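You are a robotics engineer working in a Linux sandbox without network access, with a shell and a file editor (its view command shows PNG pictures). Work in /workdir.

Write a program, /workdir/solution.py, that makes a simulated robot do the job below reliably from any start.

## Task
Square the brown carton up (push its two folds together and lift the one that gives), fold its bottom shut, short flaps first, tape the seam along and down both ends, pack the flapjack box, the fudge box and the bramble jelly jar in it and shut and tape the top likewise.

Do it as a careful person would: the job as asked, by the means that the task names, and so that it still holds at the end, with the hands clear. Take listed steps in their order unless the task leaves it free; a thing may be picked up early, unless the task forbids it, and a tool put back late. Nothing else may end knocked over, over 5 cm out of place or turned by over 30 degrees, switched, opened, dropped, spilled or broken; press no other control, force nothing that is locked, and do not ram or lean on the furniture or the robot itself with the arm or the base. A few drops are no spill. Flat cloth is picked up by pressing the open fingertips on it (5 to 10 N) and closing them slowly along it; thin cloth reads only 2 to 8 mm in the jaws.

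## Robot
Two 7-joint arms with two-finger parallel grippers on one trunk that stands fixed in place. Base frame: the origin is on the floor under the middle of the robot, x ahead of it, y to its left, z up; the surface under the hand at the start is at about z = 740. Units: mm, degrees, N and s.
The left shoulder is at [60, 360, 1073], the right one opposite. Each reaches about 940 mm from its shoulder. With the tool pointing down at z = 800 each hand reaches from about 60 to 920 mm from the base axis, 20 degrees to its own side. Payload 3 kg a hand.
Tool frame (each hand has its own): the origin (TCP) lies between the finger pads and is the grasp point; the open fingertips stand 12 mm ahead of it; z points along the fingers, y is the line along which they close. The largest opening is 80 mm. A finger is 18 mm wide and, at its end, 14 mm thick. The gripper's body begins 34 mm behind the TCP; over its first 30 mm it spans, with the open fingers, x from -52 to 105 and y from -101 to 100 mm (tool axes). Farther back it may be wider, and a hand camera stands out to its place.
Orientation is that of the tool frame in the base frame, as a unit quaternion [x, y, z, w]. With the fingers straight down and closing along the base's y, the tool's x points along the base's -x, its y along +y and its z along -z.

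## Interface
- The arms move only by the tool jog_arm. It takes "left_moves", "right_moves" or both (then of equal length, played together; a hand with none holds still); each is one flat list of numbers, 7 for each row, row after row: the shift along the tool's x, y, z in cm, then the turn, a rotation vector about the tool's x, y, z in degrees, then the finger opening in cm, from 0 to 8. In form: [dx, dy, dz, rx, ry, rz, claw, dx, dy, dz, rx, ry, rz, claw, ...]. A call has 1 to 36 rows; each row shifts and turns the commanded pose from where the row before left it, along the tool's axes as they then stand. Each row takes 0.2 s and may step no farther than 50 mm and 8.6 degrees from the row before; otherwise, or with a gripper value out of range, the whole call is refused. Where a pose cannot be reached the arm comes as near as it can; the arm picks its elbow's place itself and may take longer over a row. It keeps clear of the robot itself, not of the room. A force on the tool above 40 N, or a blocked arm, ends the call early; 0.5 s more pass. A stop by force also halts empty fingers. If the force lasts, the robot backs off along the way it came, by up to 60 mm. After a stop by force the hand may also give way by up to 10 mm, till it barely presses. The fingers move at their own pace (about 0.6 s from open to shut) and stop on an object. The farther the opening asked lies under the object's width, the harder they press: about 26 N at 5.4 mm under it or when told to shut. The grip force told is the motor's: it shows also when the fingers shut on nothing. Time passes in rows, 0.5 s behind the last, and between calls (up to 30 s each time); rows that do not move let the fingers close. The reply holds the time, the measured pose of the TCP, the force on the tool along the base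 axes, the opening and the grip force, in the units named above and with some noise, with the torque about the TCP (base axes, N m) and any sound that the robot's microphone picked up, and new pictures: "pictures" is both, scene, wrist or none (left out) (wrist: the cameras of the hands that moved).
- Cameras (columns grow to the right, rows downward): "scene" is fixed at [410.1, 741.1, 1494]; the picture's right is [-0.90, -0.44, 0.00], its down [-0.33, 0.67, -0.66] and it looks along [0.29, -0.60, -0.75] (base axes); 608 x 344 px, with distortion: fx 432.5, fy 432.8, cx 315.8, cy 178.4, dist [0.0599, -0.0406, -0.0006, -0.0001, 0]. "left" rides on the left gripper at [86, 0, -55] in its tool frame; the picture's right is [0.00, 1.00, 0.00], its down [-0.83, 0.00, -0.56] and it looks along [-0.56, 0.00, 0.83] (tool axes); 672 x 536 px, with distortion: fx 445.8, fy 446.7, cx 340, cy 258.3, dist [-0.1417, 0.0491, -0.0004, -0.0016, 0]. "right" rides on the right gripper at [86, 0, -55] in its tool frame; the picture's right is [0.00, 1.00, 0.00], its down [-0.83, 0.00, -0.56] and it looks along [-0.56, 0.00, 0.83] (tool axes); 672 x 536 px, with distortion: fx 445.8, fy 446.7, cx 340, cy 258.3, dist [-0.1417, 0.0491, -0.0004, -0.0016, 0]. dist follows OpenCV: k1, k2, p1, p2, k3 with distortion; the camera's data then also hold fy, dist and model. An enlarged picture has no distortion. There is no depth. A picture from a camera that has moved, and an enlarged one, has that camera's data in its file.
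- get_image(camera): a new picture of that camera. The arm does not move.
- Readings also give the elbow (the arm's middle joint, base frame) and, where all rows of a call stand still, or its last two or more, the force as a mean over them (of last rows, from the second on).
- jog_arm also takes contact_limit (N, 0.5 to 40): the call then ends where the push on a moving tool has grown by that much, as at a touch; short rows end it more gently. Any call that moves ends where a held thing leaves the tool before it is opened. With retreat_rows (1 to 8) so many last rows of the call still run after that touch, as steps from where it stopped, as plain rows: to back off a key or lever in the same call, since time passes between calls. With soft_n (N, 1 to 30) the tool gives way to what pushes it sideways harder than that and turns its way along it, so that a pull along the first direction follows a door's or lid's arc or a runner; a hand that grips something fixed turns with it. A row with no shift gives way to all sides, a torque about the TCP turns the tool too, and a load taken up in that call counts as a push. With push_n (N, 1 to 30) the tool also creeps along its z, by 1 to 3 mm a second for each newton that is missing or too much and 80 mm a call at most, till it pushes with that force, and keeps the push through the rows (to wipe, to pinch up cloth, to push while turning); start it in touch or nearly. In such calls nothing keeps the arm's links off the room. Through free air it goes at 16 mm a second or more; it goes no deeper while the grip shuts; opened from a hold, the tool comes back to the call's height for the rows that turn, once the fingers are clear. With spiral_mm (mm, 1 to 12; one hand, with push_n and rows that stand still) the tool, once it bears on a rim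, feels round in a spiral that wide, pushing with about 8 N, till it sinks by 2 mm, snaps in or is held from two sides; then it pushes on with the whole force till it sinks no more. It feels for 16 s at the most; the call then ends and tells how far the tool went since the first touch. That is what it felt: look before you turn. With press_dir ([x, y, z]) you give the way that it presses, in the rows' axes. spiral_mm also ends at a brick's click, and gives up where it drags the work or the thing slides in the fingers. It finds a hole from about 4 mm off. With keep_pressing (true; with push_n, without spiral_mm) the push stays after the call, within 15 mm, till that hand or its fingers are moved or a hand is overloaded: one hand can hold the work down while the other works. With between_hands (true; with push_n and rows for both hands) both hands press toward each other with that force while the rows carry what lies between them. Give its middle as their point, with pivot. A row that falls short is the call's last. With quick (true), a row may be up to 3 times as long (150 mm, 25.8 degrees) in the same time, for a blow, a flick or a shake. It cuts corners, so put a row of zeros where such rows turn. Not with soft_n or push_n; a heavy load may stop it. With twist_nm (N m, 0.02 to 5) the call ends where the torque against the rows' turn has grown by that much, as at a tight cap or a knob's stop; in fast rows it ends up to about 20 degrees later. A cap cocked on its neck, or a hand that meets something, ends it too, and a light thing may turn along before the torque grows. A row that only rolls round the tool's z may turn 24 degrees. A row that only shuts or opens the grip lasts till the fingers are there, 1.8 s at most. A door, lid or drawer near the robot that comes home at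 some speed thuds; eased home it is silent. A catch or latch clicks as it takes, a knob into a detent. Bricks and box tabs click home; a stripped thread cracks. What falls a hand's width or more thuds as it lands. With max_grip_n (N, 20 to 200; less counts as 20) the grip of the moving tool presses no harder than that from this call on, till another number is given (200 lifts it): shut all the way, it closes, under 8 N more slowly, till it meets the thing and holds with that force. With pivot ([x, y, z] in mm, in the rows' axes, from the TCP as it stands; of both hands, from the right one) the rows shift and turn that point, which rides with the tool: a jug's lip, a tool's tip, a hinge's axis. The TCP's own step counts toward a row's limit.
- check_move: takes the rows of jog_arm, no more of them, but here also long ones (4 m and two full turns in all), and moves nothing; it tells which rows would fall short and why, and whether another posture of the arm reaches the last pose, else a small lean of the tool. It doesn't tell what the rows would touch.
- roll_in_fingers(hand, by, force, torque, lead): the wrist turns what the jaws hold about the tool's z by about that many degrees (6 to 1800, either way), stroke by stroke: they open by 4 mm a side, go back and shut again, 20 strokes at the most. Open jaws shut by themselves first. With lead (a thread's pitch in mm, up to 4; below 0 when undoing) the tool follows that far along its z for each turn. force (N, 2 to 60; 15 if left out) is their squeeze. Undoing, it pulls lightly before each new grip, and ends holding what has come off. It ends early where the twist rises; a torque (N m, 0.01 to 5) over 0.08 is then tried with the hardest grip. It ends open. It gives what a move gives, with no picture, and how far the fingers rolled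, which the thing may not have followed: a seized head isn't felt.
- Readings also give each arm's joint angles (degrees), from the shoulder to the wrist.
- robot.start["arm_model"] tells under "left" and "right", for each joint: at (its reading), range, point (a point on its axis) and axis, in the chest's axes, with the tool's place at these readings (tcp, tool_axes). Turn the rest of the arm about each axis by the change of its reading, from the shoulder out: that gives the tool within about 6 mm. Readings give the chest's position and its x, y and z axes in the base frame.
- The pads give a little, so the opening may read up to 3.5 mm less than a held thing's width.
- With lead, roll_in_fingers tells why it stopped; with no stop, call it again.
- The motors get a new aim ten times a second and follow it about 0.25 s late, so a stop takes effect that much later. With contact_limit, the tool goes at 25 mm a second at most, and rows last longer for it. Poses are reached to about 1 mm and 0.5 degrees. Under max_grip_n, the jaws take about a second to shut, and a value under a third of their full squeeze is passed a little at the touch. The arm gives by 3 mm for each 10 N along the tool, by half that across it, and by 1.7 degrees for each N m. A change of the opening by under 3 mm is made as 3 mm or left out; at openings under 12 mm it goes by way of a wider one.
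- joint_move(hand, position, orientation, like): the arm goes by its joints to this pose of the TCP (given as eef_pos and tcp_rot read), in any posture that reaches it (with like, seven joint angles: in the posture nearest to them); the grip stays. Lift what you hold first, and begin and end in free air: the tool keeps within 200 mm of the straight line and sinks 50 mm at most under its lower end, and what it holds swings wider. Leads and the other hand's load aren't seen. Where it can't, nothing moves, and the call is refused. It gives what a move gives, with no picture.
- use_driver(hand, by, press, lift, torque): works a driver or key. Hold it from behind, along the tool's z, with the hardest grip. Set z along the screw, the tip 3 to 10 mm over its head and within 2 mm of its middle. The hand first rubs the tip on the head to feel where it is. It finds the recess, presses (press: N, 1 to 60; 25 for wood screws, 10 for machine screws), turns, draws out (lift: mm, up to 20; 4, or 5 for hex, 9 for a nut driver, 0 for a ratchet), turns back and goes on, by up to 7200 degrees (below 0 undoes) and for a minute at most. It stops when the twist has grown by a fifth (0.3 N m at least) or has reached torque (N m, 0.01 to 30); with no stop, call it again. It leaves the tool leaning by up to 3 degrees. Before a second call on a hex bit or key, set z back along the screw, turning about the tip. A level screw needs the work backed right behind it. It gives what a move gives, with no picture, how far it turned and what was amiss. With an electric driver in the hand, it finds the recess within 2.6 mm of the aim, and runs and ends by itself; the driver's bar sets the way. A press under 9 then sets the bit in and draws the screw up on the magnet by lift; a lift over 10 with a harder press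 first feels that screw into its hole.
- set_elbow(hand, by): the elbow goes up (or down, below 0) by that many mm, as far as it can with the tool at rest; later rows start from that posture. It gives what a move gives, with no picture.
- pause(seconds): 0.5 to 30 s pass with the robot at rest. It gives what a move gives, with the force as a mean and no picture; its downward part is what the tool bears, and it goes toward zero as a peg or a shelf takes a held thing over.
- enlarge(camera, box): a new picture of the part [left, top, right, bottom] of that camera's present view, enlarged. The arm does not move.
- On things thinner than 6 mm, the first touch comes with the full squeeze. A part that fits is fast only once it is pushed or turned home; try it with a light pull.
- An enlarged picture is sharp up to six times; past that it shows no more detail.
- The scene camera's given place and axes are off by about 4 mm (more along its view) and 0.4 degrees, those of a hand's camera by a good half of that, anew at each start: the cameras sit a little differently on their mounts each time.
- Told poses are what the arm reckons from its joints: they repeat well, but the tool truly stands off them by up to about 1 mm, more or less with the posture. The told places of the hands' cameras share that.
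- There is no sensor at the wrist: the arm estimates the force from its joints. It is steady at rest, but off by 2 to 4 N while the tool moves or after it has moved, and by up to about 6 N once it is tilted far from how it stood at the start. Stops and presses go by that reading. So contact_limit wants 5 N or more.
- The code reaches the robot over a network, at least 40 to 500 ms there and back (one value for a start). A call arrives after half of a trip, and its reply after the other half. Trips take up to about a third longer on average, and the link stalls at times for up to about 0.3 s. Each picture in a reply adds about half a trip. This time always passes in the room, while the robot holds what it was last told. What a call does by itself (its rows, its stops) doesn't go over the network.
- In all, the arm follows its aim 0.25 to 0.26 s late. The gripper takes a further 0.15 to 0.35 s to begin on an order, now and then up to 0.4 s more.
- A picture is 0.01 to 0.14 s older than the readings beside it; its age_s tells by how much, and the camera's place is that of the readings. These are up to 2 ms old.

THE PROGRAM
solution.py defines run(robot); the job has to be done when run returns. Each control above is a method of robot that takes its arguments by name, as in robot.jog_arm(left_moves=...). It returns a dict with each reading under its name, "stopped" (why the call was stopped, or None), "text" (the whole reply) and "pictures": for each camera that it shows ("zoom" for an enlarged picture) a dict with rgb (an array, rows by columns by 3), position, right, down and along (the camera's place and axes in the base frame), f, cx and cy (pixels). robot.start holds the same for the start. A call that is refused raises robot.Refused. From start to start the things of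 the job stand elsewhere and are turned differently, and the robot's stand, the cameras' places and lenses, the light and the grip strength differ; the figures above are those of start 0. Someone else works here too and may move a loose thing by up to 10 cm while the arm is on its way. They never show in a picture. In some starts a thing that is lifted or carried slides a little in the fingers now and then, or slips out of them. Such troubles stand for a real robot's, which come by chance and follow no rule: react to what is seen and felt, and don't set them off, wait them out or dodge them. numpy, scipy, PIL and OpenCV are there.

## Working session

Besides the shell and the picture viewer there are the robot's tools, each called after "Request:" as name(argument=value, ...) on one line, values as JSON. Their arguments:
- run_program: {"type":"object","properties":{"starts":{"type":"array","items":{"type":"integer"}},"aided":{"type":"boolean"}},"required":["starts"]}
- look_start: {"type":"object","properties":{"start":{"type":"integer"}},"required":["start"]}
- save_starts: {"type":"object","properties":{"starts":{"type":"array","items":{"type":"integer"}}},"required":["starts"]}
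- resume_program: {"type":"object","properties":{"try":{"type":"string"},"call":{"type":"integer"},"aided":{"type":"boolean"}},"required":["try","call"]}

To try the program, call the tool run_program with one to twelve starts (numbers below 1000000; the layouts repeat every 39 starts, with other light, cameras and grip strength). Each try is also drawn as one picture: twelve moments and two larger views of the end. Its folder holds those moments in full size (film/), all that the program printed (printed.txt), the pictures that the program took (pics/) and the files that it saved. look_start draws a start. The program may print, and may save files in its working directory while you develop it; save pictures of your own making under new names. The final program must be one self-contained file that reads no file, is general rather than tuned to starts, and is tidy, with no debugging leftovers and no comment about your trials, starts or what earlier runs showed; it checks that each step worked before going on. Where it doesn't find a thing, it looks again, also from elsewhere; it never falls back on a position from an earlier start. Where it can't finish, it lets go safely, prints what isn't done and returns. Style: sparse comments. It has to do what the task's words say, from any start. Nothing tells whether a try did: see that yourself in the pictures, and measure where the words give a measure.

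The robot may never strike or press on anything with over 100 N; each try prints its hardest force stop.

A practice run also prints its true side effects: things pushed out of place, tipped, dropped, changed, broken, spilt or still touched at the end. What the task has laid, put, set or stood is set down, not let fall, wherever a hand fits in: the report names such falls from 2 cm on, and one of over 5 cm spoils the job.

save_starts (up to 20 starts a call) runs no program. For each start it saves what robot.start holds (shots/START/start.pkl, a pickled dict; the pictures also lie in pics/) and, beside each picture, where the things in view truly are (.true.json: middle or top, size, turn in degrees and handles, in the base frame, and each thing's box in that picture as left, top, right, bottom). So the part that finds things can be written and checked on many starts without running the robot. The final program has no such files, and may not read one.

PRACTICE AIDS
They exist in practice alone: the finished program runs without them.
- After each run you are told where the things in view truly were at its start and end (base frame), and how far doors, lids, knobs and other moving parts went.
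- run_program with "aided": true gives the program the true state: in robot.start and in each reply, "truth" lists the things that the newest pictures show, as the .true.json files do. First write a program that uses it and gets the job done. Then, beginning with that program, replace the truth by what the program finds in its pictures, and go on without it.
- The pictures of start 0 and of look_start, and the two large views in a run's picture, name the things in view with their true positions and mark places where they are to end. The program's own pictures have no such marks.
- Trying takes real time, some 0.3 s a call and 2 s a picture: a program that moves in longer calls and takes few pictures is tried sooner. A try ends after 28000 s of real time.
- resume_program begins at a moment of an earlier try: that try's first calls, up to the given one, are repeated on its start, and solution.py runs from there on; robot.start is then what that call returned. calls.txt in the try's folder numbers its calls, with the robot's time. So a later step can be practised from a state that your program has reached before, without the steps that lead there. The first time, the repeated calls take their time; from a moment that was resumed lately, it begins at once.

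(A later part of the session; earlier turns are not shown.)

```bash
cd /workdir; cat dev/hook.py dev/dry.py dev/drys.sh dev/e.py dev/sm.sh dev/off.py
```

```text
# ---------------------------------------------------------------- dev hooks
import os, pickle, time, re
np.set_printoptions(precision=1, suppress=True, linewidth=200)
LOG=open('log.txt','w'); os.makedirs('ev',exist_ok=True); os.makedirs('st',exist_ok=True)
def log(*a): print(*a,file=LOG,flush=True)
def ii(v): return '('+','.join('%d'%round(float(a)) for a in v)+')'
DRY='tmp/dry' in os.getcwd()
TR={}; DEV={'n':0,'job':None,'t0':time.time(),'last':time.time(),'limit':4800,'bias':{h:np.zeros(3) for h in HANDS},'cpu':0,'ev':0,'fresh':set()}
def take(r):
    t=r.get('truth')
    if t:
        things=t['things'] if isinstance(t,dict) else t
        for a in things: TR[a['name'].replace('brown carton ','')]=a
        DEV['fresh']={a['name'] for a in things}
_call=Bot.call
def call(self,name,**kw):
    DEV['n']+=1; DEV['cpu']+=time.time()-DEV['last']; DEV['last']=None
    q0={h:self.joints(h) for h in HANDS}; T0=dict(self.aim)
    try: r=_call(self,name,**kw)
    finally: DEV['last']=time.time()
    take(r)
    if DEV['n']>1300 or time.time()-DEV['t0']>DEV['limit']: log('WATCHDOG calls/time'); os._exit(1)
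    if name=='jog_arm' and not DRY:
        for h in HANDS:
            if h+'_moves' in kw:
                q,T=q0[h],T0[h]
                for m in np.reshape(kw[h+'_moves'],(-1,7)): T=T@pose(m[:3]*10,cv2.Rodrigues(np.radians(m[3:6]))[0]); q=self.arm[h].solve(q,T,2)[0][0]
                if np.abs(self.joints(h)-q).max()>12: log('  ! %d swerve'%DEV['n'],h,ii(q0[h]),ii(q),ii(self.joints(h)),'other',ii(self.joints(OTHER[h])))
    if name=='joint_move' and np.abs(self.joints(kw['hand'])-kw['like']).max()>12: log('  ! %d other posture'%DEV['n'],kw['hand'],ii(kw['like']),ii(self.joints(kw['hand'])))
    std=('time','eef_pos','tcp_rot','contact_force','wrist_torque','gripper_width','grasp_force','joint angles','elbow','chest','text','pictures','truth','stopped','arm_model','joints allow','so far','mean force','taken')
    extra={k:v for k,v in r.items() if not any(t in k for t in std)}
    if r.get('stopped') or extra: log('  !',DEV['n'],name,(r.get('stopped') or '')[:110],str(extra)[:300])
    return r
Bot.call=call
class Loader(pickle.Unpickler):
    def persistent_load(self,name): return globals()[name] if isinstance(name,str) else load_view(*name)
class Dumper(pickle.Pickler):
    def persistent_id(self,o):
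        if isinstance(o,View): return (o.file,o.name)
        return o.__name__ if isinstance(o,type) and globals().get(o.__name__) is o and o.__module__==Job.__module__ else None
def dump(o,name):
    if not DRY:
        with open(name,'wb') as f: Dumper(f).dump(o)
def load_view(file,name):
    p,hidden=Loader(open(file,'rb')).load(); p['rgb']=cv2.imdecode(p.pop('png'),1)
    v=View.__new__(View); _view_init(v,p,DEV['cameras'][name],hidden); v.file,v.name=file,name; return v
_view_init=View.__init__
def view_init(self,picture,camera,hidden):
    _view_init(self,picture,camera,hidden)
    self.name=[k for k,c in DEV['cameras'].items() if c is camera][0]; self.file=os.path.abspath('ev/v%03d_%s.pkl'%(DEV['n'],self.name))
    p=dict(picture); p['png']=cv2.imencode('.png',p.pop('rgb'))[1]; dump((p,hidden),self.file)
View.__init__=view_init
def tplanar(name,z=752,dyaw=0):
    t=[v for k,v in TR.items() if k.endswith(name)][0]; return planar(*t['centre'][:2],t['yaw']+dyaw,z)
def t_pose(j,th):
    if th is j.board: return tplanar('packing board',dyaw=90),()
    if th is j.flat: return tplanar('brown carton',dyaw=90)@shift(0,-115,0),()
    if th is j.gun: return tplanar('tape gun'),()
    if th is j.carton:
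        f,bk=vec(*TR['brown carton']['centre']),vec(*TR['back wall']['centre']); exp=th.pose
        if th.lying: d=vec(*TR['front top flap']['centre'])-TR['front bottom flap']['centre'] if abs(TR.get('front bottom flap',{}).get('now',0))<20 else (f-bk)@turn(Z,90)[:3,:3]; a=np.degrees(np.arctan2(d[1],d[0]))
        else: a=TR['brown carton']['yaw']
        return planar(*(f+bk)[:2]/2,yaw_of(exp)+wrap(a-yaw_of(exp),180),752),th.form
    t=TR[th.name]; B=j.board.pose; T=planar(*t['centre'][:2],t['yaw'],752); dz=t['centre'][2]-752-th.height; tilt=t.get('tilt',0)
    if tilt>45: return planar(*t['centre'][:2],yaw_of(B)+92,752),(0,90,dz)
    if isinstance(th,Jar): return shift(T[:3,3]),(0,0,0)
    a=Rotation.from_matrix((inv(T)@turn(B[:3,0],-tilt)@T)[:3,:3]).as_euler('XYZ',degrees=True)
    return T,(a[0],a[1],dz)
def error(th):
    try: T,form=t_pose(DEV['job'],th); D=inv(T)@th.pose
    except Exception: return None,''
    return (T,form),'err(%.1f,%.1f,%.1f)'%(D[0,3],D[1,3],0 if isinstance(th,Jar) and not th.lying else wrap(yaw_of(D),180))
def spy(name):
    inner=getattr(Eyes,name)
    def outer(self,thing,*a):
        before=copy.copy(thing); DEV['ev']+=1; k=DEV['ev']; DEV['notes']=[]
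        r=inner(self,thing,*a); notes=DEV.pop('notes'); truth,e=error(thing) if name in('find','unmoved') and thing.pose is not None else (None,'')
        dump(dict(kind=name,thing=before,args=a,result=r,after=thing,truth=truth,TR=TR,board=self.board,cameras={k:(c.cast,c.slip) for k,c in self.cameras.items()}),'ev/e%03d_%03d.pkl'%(DEV['n'],k))
        moved='moved %d'%apart(before.pose,thing.pose,1) if before.pose is not None and apart(before.pose,thing.pose,1)>6 else ''
        log('    %s%d e%d'%('' if np.all(r) else 'NO ',DEV['n'],k),*notes,e,moved,ii(thing.form) if name=='find' and len(thing.form) else '')
        return r
    setattr(Eyes,name,outer)
def note(self,tag):
    b=self.bot; c=TR.get('brown carton',{}); Bi=inv(self.board.pose) if self.board.pose is not None else ORIGIN; F={h:vec(*b.now[h+'_contact_force']) for h in HANDS}
    if tag in('tare','come'): DEV['bias']=F
    if tag in('tare','above','aside','round','off','let go','leave','steady'): return
    if tag.startswith('survey'): tag+=' board %s flat %s'%(error(self.board)[1],error(self.flat)[1])
    s=' '.join('%s e%s F%s'%(h[0],ii(b.measured(h)[:3,3]-b.aim[h][:3,3]),ii(F[h]-DEV['bias'][h])) for h in HANDS)
    w=' '.join('%s%s'%(n[:2],ii(apply(Bi,TR[n]['centre']))) for n in ('brown carton','back wall') if n in TR)
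    log(DEV['n'],'%.0fs'%b.now['time'],tag,s,'|',w,c.get('yaw'),c.get('tilt'),' '.join(''.join(w[0] for w in n.split())+'=%.0f'%t['now'] for n,t in sorted(TR.items()) if 'now' in t and abs(t['now'])>1 and n!='back wall'))
Job.note=note
Bot.note=lambda self,*a: DEV['notes'].extend(a) if 'notes' in DEV else log('   ',*a)
_persist=Job.persist
def persist(self,step):
    b=self.bot; name=getattr(step,'__name__','pack'); DEV['step']=DEV.get('step',-1)+1
    if DEV['step']<DEV.get('skip',0): return
    log('== %d %s call %d real %.0f cpu %.0f'%(DEV['step'],name,DEV['n'],time.time()-DEV['t0'],DEV['cpu']))
    dump((DEV['n'],DEV['step'],b.aim,b.opening,TR,{k:v for k,v in self.__dict__.items() if k not in('bot','eyes')},{k:(c.cast,c.slip) for k,c in self.eyes.cameras.items()}),'st/%d.pkl'%DEV['step'])
    return _persist(self,step)
Job.persist=persist
def start(robot,res=None):
    j=Job(robot); DEV['job']=j; DEV['cameras']=j.eyes.cameras
    for name in('find','unmoved','changed','taped','shows'): spy(name)
    if res:
        DEV['n'],DEV['skip'],j.bot.aim,j.bot.opening,T,d,cams=Loader(open('/workdir/runs/%s/st/%d.pkl'%res,'rb')).load(); TR.update(T); j.__dict__.update(d); j.eyes.board=j.board
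        for k,(cast,slip) in cams.items(): j.eyes.cameras[k].cast,j.eyes.cameras[k].slip=cast,slip
    take(robot.start)
    return j
def watchdog():
    while True:
        time.sleep(5); last=DEV['last']
        if last and time.time()-last>600: log('WATCHDOG compute'); os._exit(1)
def run(robot):
    import threading; threading.Thread(target=watchdog,daemon=True).start()
    try: experiment(robot)
    except Exception:
        import traceback; log(*[l for l in traceback.format_exc().splitlines() if 'File' in l or l[:1] not in ' '][-6:])
    log('end call',DEV['n'],'real %.0f s cpu %.0f'%(time.time()-DEV['t0'],DEV['cpu']))
"""dry run: a fake robot that only follows kinematically"""
import sys,pickle,json,glob,os,numpy as np
_d='/workdir/tmp/dry_start%s'%(sys.argv[1] if len(sys.argv)>1 else ''); os.makedirs(_d,exist_ok=True); os.chdir(_d)
exec(open('/workdir/solution.py').read())
class Fake:
    class Refused(Exception): pass
    def __init__(s,n):
        s.start=pickle.load(open(f'/workdir/shots/{n}/start.pkl','rb'))
        s.start['truth']=[t for f in glob.glob(f'/workdir/shots/{n}/pics/*.true.json') for t in json.load(open(f))['things']]
        s.q={h:vec(*s.start[h+'_joint angles']) for h in HANDS}; s.arm={h:Arm(h,vec(60,360*SIDE[h],1073)) for h in HANDS}
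        s.T={h:pose(s.start[h+'_eef_pos'],Rotation.from_quat(s.start[h+'_tcp_rot']).as_matrix()) for h in HANDS}; s.t=0; s.w={h:80 for h in HANDS}; s.obj={h:0 for h in HANDS}; s.gap=1e3
    def reply(s):
        r={'stopped':None,'time':s.t,'pictures':s.start['pictures']}
        for h in HANDS:
            r[h+'_eef_pos']=s.T[h][:3,3]; r[h+'_tcp_rot']=Rotation.from_matrix(s.T[h][:3,:3]).as_quat(); r[h+'_joint angles']=s.q[h]
            r[h+'_contact_force']=[0,0,0]; r[h+'_gripper_width']=max(s.w[h],s.obj[h]); r[h+'_grasp_force']=0
        return r
    def jog_arm(s,left_moves=None,right_moves=None,**kw):
        M={h:np.reshape(m,(-1,7)) for h,m in zip(HANDS,(left_moves,right_moves)) if m}; gap=1e3; bad=0
        for i in range(len(next(iter(M.values())))):
            for h,m in M.items():
                assert np.linalg.norm(m[i,:3])<=5 and np.linalg.norm(m[i,3:6])<=8.6
                s.T[h]=s.T[h]@pose(m[i,:3]*10,Rotation.from_rotvec(np.radians(m[i,3:6])).as_matrix()); s.w[h]=m[i,6]*10
                q,e=s.arm[h].solve(s.q[h],s.T[h]); s.q[h]=q[0]; bad=max(bad,e[0],-20*slack(q)[0])
            s.t+=.2
            P=[s.arm[h].balls(s.q[h])[0][:-3] for h in HANDS]
            G=np.linalg.norm(P[0][:,None,:3]-P[1][None,:,:3],axis=-1)-P[0][:,None,3]-P[1][None,:,3]
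            if G.min()<gap: gap=G.min(); who=np.unravel_index(G.argmin(),G.shape)
        if gap<10 or bad>1: log('  ?? call',DEV['n'],'arm gap %.0f bad %.0f'%(gap,bad),ii(who))
        s.t+=.7; return dict(s.reply(),heard='rip') if s.obj['right']==22 else s.reply()
    def joint_move(s,hand,position,orientation,like):
        s.T[hand]=pose(position,Rotation.from_quat(orientation).as_matrix()); s.q[hand]=vec(*like); s.t+=2.5; return s.reply()
    def pause(s,seconds): s.t+=seconds; return s.reply()
    def get_image(s,camera): return s.reply()
HB=np.array([(0,0,-130,48),(0,0,-165,46),(0,-62,-128,26),(0,90,-115,15),(88,0,-64,20),(50,0,-82,8),(-41,0,-62,18)]+[(0,y,z,21) for y in(-81,-40,0,40,81) for z in(-54,-88)],float)
def why(bot,plan,boxes,grip={},near=()):
    tr={}
    log('  WHY freedom %.2f'%bot.freedom(plan,grip,near))
    for h,path in plan.items():
        arm=bot.arm[h]; Q=arm.postures(path[0])
        if not len(Q): log('  WHY',h,'no posture'); continue
        rows=[]
        for q in Q:
            t=[q]; ms=[0]
            poses,legs=dense({0:path},60,12)
            for T,leg in zip(poses[0],legs):
                q,m=arm.solve(q,T); q=q[0]; t[leg:]=[q]; ms[leg:]=[m[0]]
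            t=np.array(t); cl=arm.clearance(t,boxes,len(BALLS)); rows.append((min(cl.min()/30,slack(t).min(),1-max(ms),(t[:,3].min()-22)/15),t,cl,ms))
        sc,t,cl,ms=max(rows,key=lambda r:r[0]); tr[h]=arm.balls(t)
        log('  WHY',h,'%.2f'%sc,ii(t[0]),'clear',ii(cl),'slack',ii(20*slack(t)),'q4',ii(t[:,3]),'miss',ii(ms))
        log('  WHY ways',[('%.2f'%w.score,len(w.swings)) for w in bot.ways(h,path,boxes,boxes)])
        log('  WHY    now',ii(bot.joints(h)),'clear now %d'%arm.clearance(bot.joints(h),boxes)[0],'at start %d'%arm.clearance(t[0],boxes)[0])
    if len(tr)==2:
        n=min(len(t) for t in tr.values()); log('  WHY gap',ii(gap_between(tr['left'][:n],tr['right'][:n])))
_ready=Bot.ready
def ready(self,plans,grip,fu,near,touched=(),moved=()):
    boxes=[*fu,*near,*touched]
    try: return _ready(self,plans,grip,fu,near,touched,moved)
    except NoWay:
        if len(plans)<5 or os.environ.get('WHY'): why(self,plans[0],boxes,grip,near)
        raise
Bot.ready=ready
def d_truth(th):
    j=DEV['job']
    try: return t_pose(j,th)
    except (IndexError,KeyError):
        return (planar(*{2:(682,49),3:(725,36)}[N],0,752) if th is j.board else j.board.pose@planar(4,-303,5)),()
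def d_find(self,th,views,*a):
    if th.pose is None:
        th.pose,th.form=d_truth(th)
        if isinstance(th,Jar): th.lies(th.form[1]>45)
    elif isinstance(th,Jar): th.lies(th.form[1]>45)
    th.views=views
    return True
def d_find_board(j):
    j.board.pose=d_truth(j.board)[0]; j.flat.pose=d_truth(j.flat)[0]; return []
class DFinder:
    def __init__(s,th,*a): s.thing=th
    def search(s,seeds,*a): return 1,seeds[0]
if not os.environ.get('SEE'):
    Eyes.view=lambda self,name,reply=None: self.bot.call('get_image',camera=name) and name
    Job.find_board=d_find_board; Finder=DFinder; balance=lambda *a:None; fit=lambda g,**k:[Fit(x[1],(),1,1,99) for x in g]
Eyes.find=d_find; Eyes.unmoved=Eyes.changed=Eyes.shows=lambda *a:True
Eyes.taped=lambda self,c:[True,True,True if len(c.views)>2 else None]
spy=lambda name:None
_grasp,_holds=Job.grasp,Bot.holds
def grasp(self,thing,h,lift,width,*a): self.bot.robot.obj[h]=width; return _grasp(self,thing,h,lift,width,*a)
def holds(self,h,solids=(),balls=()):
    if not solids: self.robot.obj[h]=0
    return _holds(self,h,solids,balls)
Job.grasp,Bot.holds=grasp,holds
if __name__=='__main__':
    N=int(sys.argv[1]); run(Fake(N)); print(''.join(l for l in open('log.txt') if 'heard' not in l))
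# drys.sh N...: dry runs, two at a time; prints only the weak spots
export OMP_NUM_THREADS=1
one() { timeout 200 python3 dev/dry.py $1 | sed 's/ l e(.*//; s/ \[(.[lr].*//' | awk -v n=$1 'BEGIN{printf "%s:",n} /^==/{next} /station|squaring/{k=$1; last[k]=$0; next} /ready/{k=$2+1; gsub(/.*\[|\].*/,""); split($0,a,", "); if(a[k]<0.3) w=w" "a[k]; next} /\?\?/{w=w" gap"$6"/"$8; next} /TROUBLE/{printf " %s",$0; next} /^[0-9]+ [0-9]+s /{if(w!="") printf " %s[%s ]",$3,w; if($3=="pressed"||$3=="slid") printf " %s",$3; w=""; next} /off|WHY/{next} /^end call/{printf " (%s,%ss)",$3,$5; next} {printf " %s",$0} END{print " |" last["station"] last["squaring"] w}' | sed 's/  */ /g' | cut -c1-${W:-420}; }
for n in "$@"; do one $n & if [ $(jobs -r | wc -l) -ge 2 ]; then wait -n; fi; done; wait
def experiment(robot):
    start(robot).do()
# sm.sh RUNDIR: only the oddities of a log
f=runs/$1/log.txt
awk '/^==/{step=$2" "$3; next} /ready|station|squaring/{next} /heard/&&!/thud|crack/{next}
 / e[0-9]+ /{bad=($1=="NO"); if(match($0,/err\([^)]*\)/)){split(substr($0,RSTART+4,RLENGTH-5),e,","); if(e[1]*e[1]+e[2]*e[2]>12||e[3]*e[3]>9) bad=1} if(match($0,/moved [0-9]+/)&&substr($0,RSTART+6,RLENGTH-6)+0>27) bad=1; if(bad) print step": "$0; next}
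 /^[0-9]+ [0-9]+s /&&!/TROUBLE|deeper/{next} {print step": "$0}' $f | sed "s/ l e(.*//; s/  */ /g; s/'//g; s/np.int64//g" | cut -c1-${2:-190} | head -${3:-22}; cat runs/$1/printed.txt | cut -c1-150
# offline: loads src + hook loader.  ev(run,k) -> event dict ; pic(run,'v127_left') -> rgb
import glob,os,sys,pickle,time
os.makedirs('/workdir/tmp/dry_off',exist_ok=True); os.chdir('/workdir/tmp/dry_off')
for f in sorted(glob.glob('/workdir/src/*.py'))+['/workdir/dev/hook.py']: exec(compile(open(f).read(),f,'exec'))
DEV['cameras']=collections.defaultdict(Camera)
_lv=load_view
def load_view(file,name):
    if not os.path.exists(file): file='/workdir/runs/%s/ev/%s'%(DEV['run'],os.path.basename(file))
    return _lv(file,name)
def evs(run): return sorted(glob.glob('/workdir/runs/%s/ev/e*.pkl'%run))
def ev(run,k):
    DEV['run']=run; DEV['cameras']=collections.defaultdict(Camera)
    f=k if isinstance(k,str) else glob.glob('/workdir/runs/%s/ev/e*_%03d.pkl'%(run,k))[0]
    e=Loader(open(f,'rb')).load()
    for n,(c,s) in e['cameras'].items(): DEV['cameras'][n].cast,DEV['cameras'][n].slip=c,s
    return e
def pic(run,name):
    p,_=Loader(open('/workdir/runs/%s/ev/%s.pkl'%(run,name),'rb')).load(); return cv2.imdecode(p['png'],1)
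def rgb_of(v): return cv2.imdecode(Loader(open(v.file,'rb')).load()[0]['png'],1)
def sheet(ims,cols,scale,out='/workdir/tmp/a.png'):
    ims=[cv2.resize(i,(int(672*scale),int(536*scale)),interpolation=cv2.INTER_AREA) for i in ims]
    ims+=[ims[0]*0]*(-len(ims)%cols)
    cv2.imwrite(out,np.vstack([np.hstack(ims[i:i+cols]) for i in range(0,len(ims),cols)])[...,::-1])
class FB:
    def __init__(s): s.notes=[]
    def note(s,*a): s.notes.append(' '.join(map(str,a)))
```

```bash
cd /workdir; cat tmp/a11.py; cat runs/051_start60/log.txt | cut -c1-220 | tail -40
```

```text
exec(open('/workdir/dev/off.py').read())
G=pickle.load(open('/workdir/runs/051_start60/gun.pkl','rb')); ims=[]
gun=Gun()
def in_hand(view,T):
    finder=Finder(gun,[view])
    seeds=[(T@gun.grip@turn(Z,a)@inv(gun.grip),(sag,0)) for a in np.arange(-15,16,1.5) for sag in range(-8,29,4)]
    T,form=max(seeds,key=lambda s:finder.score(wires(gun.marks(*s)))[0])
    return finder,fit([(finder,T,form,(100,5))],leeway=15,reaches=(16,12,8,6,4))[0]
for tag,p,H,t,w,GR,cast,slip in G:
    c=DEV['cameras']['right']; c.cast,c.slip=cast,slip
    v=View(p,c,[q.moved(H) for q in hand_parts(w)[3:]]); T=H@inv(ROLLER@GR); t0=time.time()
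    f,r=in_hand(v,T); D=inv(T@gun.grip)@r.pose@gun.grip
    roller=apply(inv(T),apply(gun.middle(r.pose,r.form),(141.5,-50.5,0)))-(141.5,-50.5,29)
    print('%-8s'%tag,'true tilt',t['tilt'],D[:2,3],'%.1f'%yaw_of(D),r.form,'%.1f %.2f %d'%r[2:],'roller',roller,'%.1fs'%(time.time()-t0))
    im=np.ascontiguousarray(np.repeat((128+90*f.maps[0]).astype(np.uint8)[...,None],3,2))
    for _,_,h in v.hulls(wires(gun.marks(r.pose,r.form))): cv2.polylines(im,[np.int32(16*h)],True,(255,255,0),1,cv2.LINE_AA,4)
    for e in f.edges(r.pose,r.form,4):
        for q in e.pixels: cv2.circle(im,np.int32(16*q),48,(255,0,0),-1,cv2.LINE_AA,4)
    ims.append(im)
sheet([ims[k] for k in (1,3,4,8,13,17)],3,.55)
    38 e8 find tape gun ['0.6 0.95 125'] err(1.0,1.1,-0.1)  
    ready 0 [0.67] [('r', '(-45,-18,-2,149,-3,65,-5)')]
    41 e9 confirm tape gun 0.6 1.2 1.00 71 0.8 71 err(0.9,1.1,-0.1)  
open [336.0, -635.0, 781.0] -40.0 0 w 45.1 0.0 [-1.3, 1.0, -0.2] [-0.17, -0.06, -0.03]
46 92s tape gun 21.8 21.1 l e(0,0,0) F(-1,0,0) r e(0,0,0) F(-1,0,-4) | br(0,100,2) ba(0,-60,11) -135.0 0 lw=2 rw=2
25 [336.0, -633.0, 806.0] -40.0 1 w 21.8 21.1 [-0.7, 0.4, -4.1] [-0.13, 0.24, -0.09]
25+3s [337.0, -634.0, 806.0] -40.0 0 w 21.8 20.8 [-0.5, 0.1, -5.3] [0.08, 0.36, -0.08]
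260 [336.0, -634.0, 1041.0] -40.0 1 w 21.8 21.0 [-0.6, 1.8, -5.8] [-0.1, 0.2, -0.12]
    ready 0 [0.64] [('r',)]
54 104s down l e(0,0,-1) F(0,0,-1) r e(0,0,1) F(0,0,-4) | br(0,100,2) ba(0,-60,11) -135.0 0 lw=2 rw=2
57 108s put back l e(0,0,-1) F(0,0,-1) r e(0,0,0) F(0,0,1) | br(0,100,2) ba(0,-60,11) -135.0 0 lw=2 rw=2
GRIP -181 -0.5 196
    ready 0 [0.78] [('r',)]
    59 e10 find tape gun ['0.6 0.94 123'] err(1.1,0.9,-0.2)  
    ready 0 [0.54] [('r',)]
    62 e11 confirm tape gun 0.7 1.2 1.00 70 0.9 69 err(1.1,0.9,-0.2)  
open [337.0, -634.0, 781.0] -40.0 0 w 45.1 0.0 [-1.1, 0.2, 0.6] [-0.06, -0.23, -0.19]
67 120s tape gun 21.8 21.0 l e(0,0,-1) F(0,-1,-1) r e(0,0,0) F(-1,1,-5) | br(0,100,2) ba(0,-60,11) -135.0 0 lw=2 rw=2
25 [338.0, -633.0, 800.0] -40.0 7 w 21.8 21.0 [-0.6, 0.9, -4.8] [-0.03, 0.19, 0.03]
25+3s [337.0, -633.0, 802.0] -40.0 7 w 21.8 20.4 [-0.5, 1.1, -4.8] [-0.05, 0.2, -0.01]
260 [337.0, -633.0, 1036.0] -40.0 7 w 21.8 21.2 [-1.6, 0.3, -5.4] [0.07, 0.18, -0.13]
    ready 0 [0.33] [('r', '(-42,36,35,88,84,91,82)'), ('l',)]
hanging [759.0, -327.0, 1149.0] 157.0 97 w 21.8 21.2 [-2.0, 2.2, -2.7] [-0.25, 0.27, -0.29]
    ready 0 [0.17] [('r', '(-31,-23,-15,144,-7,74,-1)')]
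78 140s down l e(0,0,0) F(-2,0,0) r e(0,0,1) F(-2,2,-2) | br(0,100,2) ba(0,-60,11) -135.0 0 lw=2 rw=2
81 144s put back l e(0,0,0) F(-1,0,0) r e(-1,0,0) F(-1,0,-1) | br(0,100,2) ba(0,-60,11) -135.0 0 lw=2 rw=2
GRIP -176 1 188
    ready 0 [0.57] [('r',)]
    83 e12 find tape gun ['0.6 0.95 123'] err(0.6,1.1,-0.2)  
    ready 0 [0.66] [('r', '(-46,-22,-2,154,-2,56,-6)')]
    86 e13 confirm tape gun 0.7 1.3 0.97 65 0.9 66 err(0.6,1.2,-0.2)  
open [338.0, -634.0, 781.0] -40.0 0 w 45.1 0.0 [-1.8, 0.0, 0.2] [-0.08, -0.19, -0.12]
91 156s tape gun 21.8 20.6 l e(0,0,0) F(-2,0,-1) r e(0,1,0) F(0,0,-5) | br(0,100,2) ba(0,-60,11) -135.0 0 lw=2 rw=2
25 [339.0, -633.0, 806.0] -40.0 1 w 21.8 20.6 [-0.3, -0.2, -4.9] [0.04, 0.3, -0.11]
25+3s [339.0, -633.0, 806.0] -40.0 1 w 21.8 21.2 [-0.5, -0.1, -4.8] [0.08, 0.31, -0.13]
260 [338.0, -632.0, 1041.0] -40.0 1 w 21.8 21.3 [-1.0, 1.5, -3.5] [-0.22, 0.16, -0.12]
    ready 0 [0.66] [('r',)]
99 168s down l e(0,0,0) F(-1,0,-1) r e(0,0,1) F(0,0,-3) | br(0,100,2) ba(0,-60,11) -135.0 0 lw=2 rw=2
102 173s put back l e(0,0,0) F(-1,-1,-2) r e(0,0,0) F(-2,0,-1) | br(0,100,2) ba(0,-60,11) -135.0 0 lw=2 rw=2
end call 102 real 322 s cpu 36
```

```bash
cd /workdir; grep -v "ready\|station\|squaring" runs/050_start67/log.txt | cut -c1-200 | sed -n 30,110p
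```

```text
== 5 fold_short_flaps call 63 real 321 cpu 101
    67 e16 confirm carton 1.8 0.2 0.74 581 1.8 590 err(-0.7,0.4,-0.6)  
  ! 69 swerve left (4,-31,38,158,53,43,100) (-5,-2,42,148,45,24,96) (36,-2,1,148,42,24,98) other (80,36,-52,106,61,56,78)
  ! 69 swerve right (78,60,-78,85,80,86,78) (94,60,-77,105,85,77,73) (80,36,-52,106,61,56,78) other (36,-2,1,148,42,24,98)
69 178s short l e(-1,2,4) F(-2,0,4) r e(2,-1,5) F(3,-2,8) | br(-54,91,131) ba(-73,-71,131) 174.0 90 bbf=-60 fbf=-60 lbf=108 lw=89 rbf=112 rw=89
    75 e17 find carton ['0.3 0.44 440'] err(-0.2,0.4,0.6)  (-2,-59,67,-56,66)
    75 e18 changed 468 (-86,-40)   
75 193s rest l e(0,0,0) F(-1,1,-2) r e(0,0,1) F(-1,-1,2) | br(-54,91,131) ba(-74,-71,131) 174.0 90 bbf=-60 fbf=-60 lbf=62 lw=89 rbf=64 rw=89
== 6 fold_long_flaps call 75 real 372 cpu 104
    79 e19 confirm carton 1.1 0.3 0.82 450 76.8 37 err(-0.2,0.4,0.6)  
80 202s pinned l e(0,-1,1) F(-1,2,5) r e(0,0,0) F(0,-1,4) | br(-45,90,131) ba(-70,-72,131) 173.0 90 bbf=-60 fbf=-60 lbf=105 lw=88 rbf=110 rw=88
82 208s long l e(0,-1,1) F(0,-2,4) r e(0,1,2) F(1,2,8) | br(-45,89,131) ba(-70,-72,131) 173.0 90 bbf=91 btf=2 fbf=-60 lbf=105 lw=88 rbf=110 rw=88
86 217s long l e(-1,-1,3) F(-1,-1,8) r e(0,1,3) F(1,1,10) | br(-45,89,131) ba(-70,-72,131) 173.0 90 bbf=90 btf=1 fbf=90 lbf=90 lw=88 rbf=90 rw=88
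    92 e20 find carton ['0.4 0.35 273'] err(-1.4,0.3,-0.2) moved 6 (-3,44,69,47,73)
    92 e21 changed 268 (0,-52)   
92 227s rest l e(1,0,0) F(1,1,-1) r e(-1,0,0) F(-1,0,3) | br(-46,89,131) ba(-69,-73,131) 174.0 90 bbf=47 btf=1 fbf=44 lbf=89 lw=88 rbf=89 rw=88
== 7 tape call 92 real 441 cpu 106
    94 e22 find tape gun ['0.6 0.91 117'] err(-0.8,1.0,0.3)  
    97 e23 confirm tape gun 0.7 1.2 1.00 71 0.8 71 err(-0.7,1.3,0.2)  
101 242s tape gun 21.8 29.9 l e(0,0,0) F(1,1,-2) r e(-1,0,0) F(-1,-1,0) | br(-46,89,131) ba(-69,-73,131) 174.0 90 bbf=47 btf=1 fbf=44 lbf=89 lw=88 rbf=89 rw=88
    104 e24 confirm carton 1.7 1.9 0.53 174 4.4 198 err(-1.4,0.3,-0.2)  
106 253s hold l e(-1,-1,6) F(-1,-1,8) r e(-1,0,0) F(0,0,-4) | br(-46,89,131) ba(-69,-73,131) 174.0 90 bbf=90 fbf=90 lbf=90 lw=88 rbf=90 rw=88
107 255s come l e(0,0,6) F(0,0,0) r e(-1,0,1) F(0,0,0) | br(-46,90,131) ba(-69,-73,131) 174.0 90 bbf=90 fbf=90 ftf=1 lbf=90 lw=88 rbf=90 rw=88
  ! 108 jog_arm  {'heard': 'rip'}
108 256s far l e(-1,0,6) F(-1,0,1) r e(1,-2,0) F(6,-2,-2) | br(-46,90,131) ba(-69,-72,131) 174.0 90 bbf=90 fbf=90 ftf=1 lbf=90 lw=88 rbf=90 rw=88
  ! 109 jog_arm  {'heard': 'rip'}
109 258s up l e(-1,0,6) F(-2,0,0) r e(1,-2,0) F(5,-1,-1) | br(-46,90,131) ba(-69,-72,131) 174.0 90 bbf=90 fbf=90 ftf=1 lbf=90 lw=88 rbf=90 rw=88
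  ! 110 jog_arm  {'heard': 'rip'}
110 263s over l e(-1,0,5) F(0,0,0) r e(1,0,5) F(3,-2,8) | br(-46,90,131) ba(-69,-72,131) 174.0 90 bbf=90 fbf=90 ftf=1 lbf=90 lw=88 rbf=90 rw=88
  ! 111 jog_arm  {'heard': 'rip, rip'}
111 266s begin l e(-1,0,5) F(1,0,-1) r e(1,0,5) F(2,-1,6) | br(-46,90,131) ba(-69,-72,131) 174.0 90 bbf=90 fbf=90 ftf=1 lbf=90 lw=88 rbf=90 rw=88
  ! 114 jog_arm  {'heard': 'rip, rip, rip, rip'}
114 278s along l e(0,0,5) F(-2,2,2) r e(0,-1,4) F(1,0,8) | br(-46,90,131) ba(-69,-72,131) 174.0 90 bbf=90 fbf=90 ftf=1 lbf=90 lw=88 rbf=90 rw=88
  ! 116 jog_arm  {'heard': 'rip'}
116 284s near l e(1,1,5) F(3,0,2) r e(-3,0,2) F(-9,-1,0) | br(-45,90,131) ba(-66,-72,131) 175.0 90 bbf=90 fbf=90 ftf=1 lbf=90 lw=88 rbf=90 rw=88
  ! 117 jog_arm  {'heard': 'rip'}
117 286s down l e(2,1,5) F(4,-1,2) r e(-3,-1,1) F(-6,0,-2) | br(-44,90,131) ba(-65,-72,131) 175.0 90 bbf=90 fbf=90 ftf=1 lbf=90 lw=88 rbf=90 rw=88
  ! 118 jog_arm  {'heard': 'snap'}
118 289s cut l e(2,1,5) F(3,0,2) r e(0,-1,1) F(-1,0,-1) | br(-44,91,131) ba(-65,-72,131) 175.0 90 bbf=90 fbf=90 ftf=1 lbf=90 lw=88 rbf=90 rw=88
    refused it found no way there; nothing moved
126 303s down l e(-1,0,1) F(0,1,-8) r e(0,0,2) F(-1,-2,6) | br(-45,91,131) ba(-66,-72,131) 175.0 90 bbf=90 fbf=90 ftf=1 lbf=90 lw=88 rbf=90 rw=88
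129 308s put back l e(0,0,1) F(0,1,-8) r e(0,0,0) F(1,0,5) | br(-45,91,131) ba(-66,-72,131) 175.0 90 bbf=90 fbf=90 ftf=1 lbf=90 lw=88 rbf=90 rw=88
    133 e25 find carton ['0.4 0.41 358'] err(-2.3,0.7,-0.6)  (-3,90,90,90,90)
    133 e26 changed 344 (-24,3)   
    NO 133 e27 strip ['0.58', '0.55'] strip ['0.16'] strip []   
    135 e28 strip ['0.58', '0.55'] strip ['0.16'] strip ['0.15']   
135 318s taped l e(0,0,0) F(-1,1,-10) r e(0,0,0) F(2,-1,7) | br(-45,91,131) ba(-66,-72,131) 175.0 90 bbf=90 fbf=90 ftf=1 lbf=90 lw=88 rbf=90 rw=88
    135 e29 strip ['0.58', '0.55'] strip ['0.16'] strip ['0.15']   
== 8 tip_over call 135 real 664 cpu 110
    139 e30 confirm carton 3.5 0.4 0.49 255 3.4 267 err(-2.3,0.7,-0.6)  
141 330s squeezed l e(1,5,0) F(2,11,1) r e(0,-5,0) F(-1,-11,3) | br(-44,91,132) ba(-66,-71,131) 175.0 90 bbf=90 fbf=90 ftf=1 lbf=90 lw=88 rbf=90 rw=88
142 337s turned l e(1,6,-1) F(2,11,0) r e(0,-5,-1) F(-2,-10,2) | br(-50,92,120) ba(-66,-71,126) -40.0 90 bbf=90 fbf=90 ftf=1 lbf=90 lw=88 rbf=90 rw=88
    148 e31 find carton ['0.3 0.59 449'] err(-1.9,0.4,0.4)  (-2,90,90,90,90)
    148 e32 changed 454 (-355)   
148 350s tipped l e(0,0,1) F(-1,2,-2) r e(0,1,0) F(0,1,3) | br(-50,93,119) ba(-66,-70,118) -96.0 92 bbf=90 fbf=90 ftf=1 lbf=90 lw=88 rbf=90 rw=88
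== 9 tip_over call 148 real 718 cpu 113
    152 e33 confirm carton 1.2 0.9 0.67 125 6.2 116 err(-1.9,0.4,0.4)  
154 363s squeezed l e(1,7,0) F(-1,10,2) r e(1,-5,1) F(0,-12,2) | br(-50,94,119) ba(-65,-69,120) -95.0 92 bbf=90 fbf=90 ftf=1 lbf=90 lw=88 rbf=90 rw=88
155 369s turned l e(0,6,0) F(-4,11,0) r e(1,-6,-1) F(3,-11,-2) | br(-53,92,60) ba(-66,-71,59) -7.0 90 bbf=90 fbf=90 ftf=1 lbf=90 lw=88 rbf=90 rw=88
    161 e34 find carton ['0.4 0.55 349'] err(-2.4,0.3,-0.0)  (2,-1,-1,1,2)
    161 e35 changed 353 (-260)   
161 381s tipped l e(0,0,1) F(-1,0,-3) r e(0,0,0) F(1,-1,3) | br(-53,91,52) ba(-67,-72,52) -7.0 90 bbf=90 fbf=90 ftf=1 lbf=90 lw=88 rbf=90 rw=88
== 10 make_room call 161 real 776 cpu 116
== 11 spread_long_flaps call 161 real 776 cpu 116
    165 e36 confirm carton 1.4 0.6 0.53 247 1.4 261 err(-2.4,0.3,-0.0)  
  ! 166 swerve left (77,-9,-53,132,14,49,-81) (78,10,-53,135,41,40,-104) (129,-22,-105,138,-6,32,-70) other (-74,-34,108,127,67,48,-92)
    173 e37 find carton ['0.4 0.43 290'] err(-1.4,-0.1,-0.0)  (2,-59,1,-58,0)
    173 e38 changed 288 (-59,-7)   
173 403s spread l e(0,0,1) F(-1,-1,-2) r e(-1,0,0) F(0,0,2) | br(-54,92,52) ba(-68,-71,52) -7.0 90 bbf=90 btf=-59 fbf=90 ftf=-59 lbf=90 lw=88 rbf=90 rw=88
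== 12 pack call 173 real 818 cpu 119
    175 e39 find flapjack box ['0.5 1.00 103'] err(-0.5,-0.4,-0.5)  (0,0,0)
    178 e40 confirm flapjack box 0.7 0.7 1.00 83 0.8 83 err(-0.8,-0.6,-0.4)  
182 419s flapjack box 49.9 30.0 l e(1,0,2) F(-2,1,-3) r e(0,-1,0) F(1,0,2) | br(-54,92,52) ba(-68,-71,52) -7.0 90 bbf=90 btf=-59 fbf=90 ftf=-59 lbf=90 lw=88 rbf=90 rw=88
    185 e41 confirm carton 0.7 0.6 0.52 273 0.8 266 err(-1.4,-0.1,-0.0)  
187 428s down l e(0,0,0) F(-2,-1,-6) r e(-1,0,0) F(1,0,3) | br(-54,92,52) ba(-68,-71,52) -7.0 90 bbf=90 btf=-59 fbf=90 ftf=-59 lbf=90 lw=88 rbf=90 rw=88
190 433s placed l e(0,0,0) F(-2,0,-4) r e(0,0,0) F(1,0,3) | br(-54,92,52) ba(-68,-71,52) -7.0 90 bbf=90 btf=-59 fbf=90 ftf=-59 lbf=90 lw=88 rbf=90 rw=88
    191 e42 shows [np.int64(4781)]   
== 13 pack call 191 real 870 cpu 122
    193 e43 find fudge box ['0.7 1.00 87'] err(-0.4,-0.9,-0.1)  (0,0,0)
    196 e44 confirm fudge box 1.1 0.5 1.00 85 1.2 86 err(-0.8,-0.9,-0.1)  
200 446s fudge box 47.8 30.2 l e(-1,0,1) F(-2,0,-5) r e(0,0,0) F(-1,0,1) | br(-54,92,52) ba(-68,-71,52) -7.0 90 bbf=90 btf=-59 fbf=90 ftf=-58 lbf=90 lw=88 rbf=90 rw=88
```

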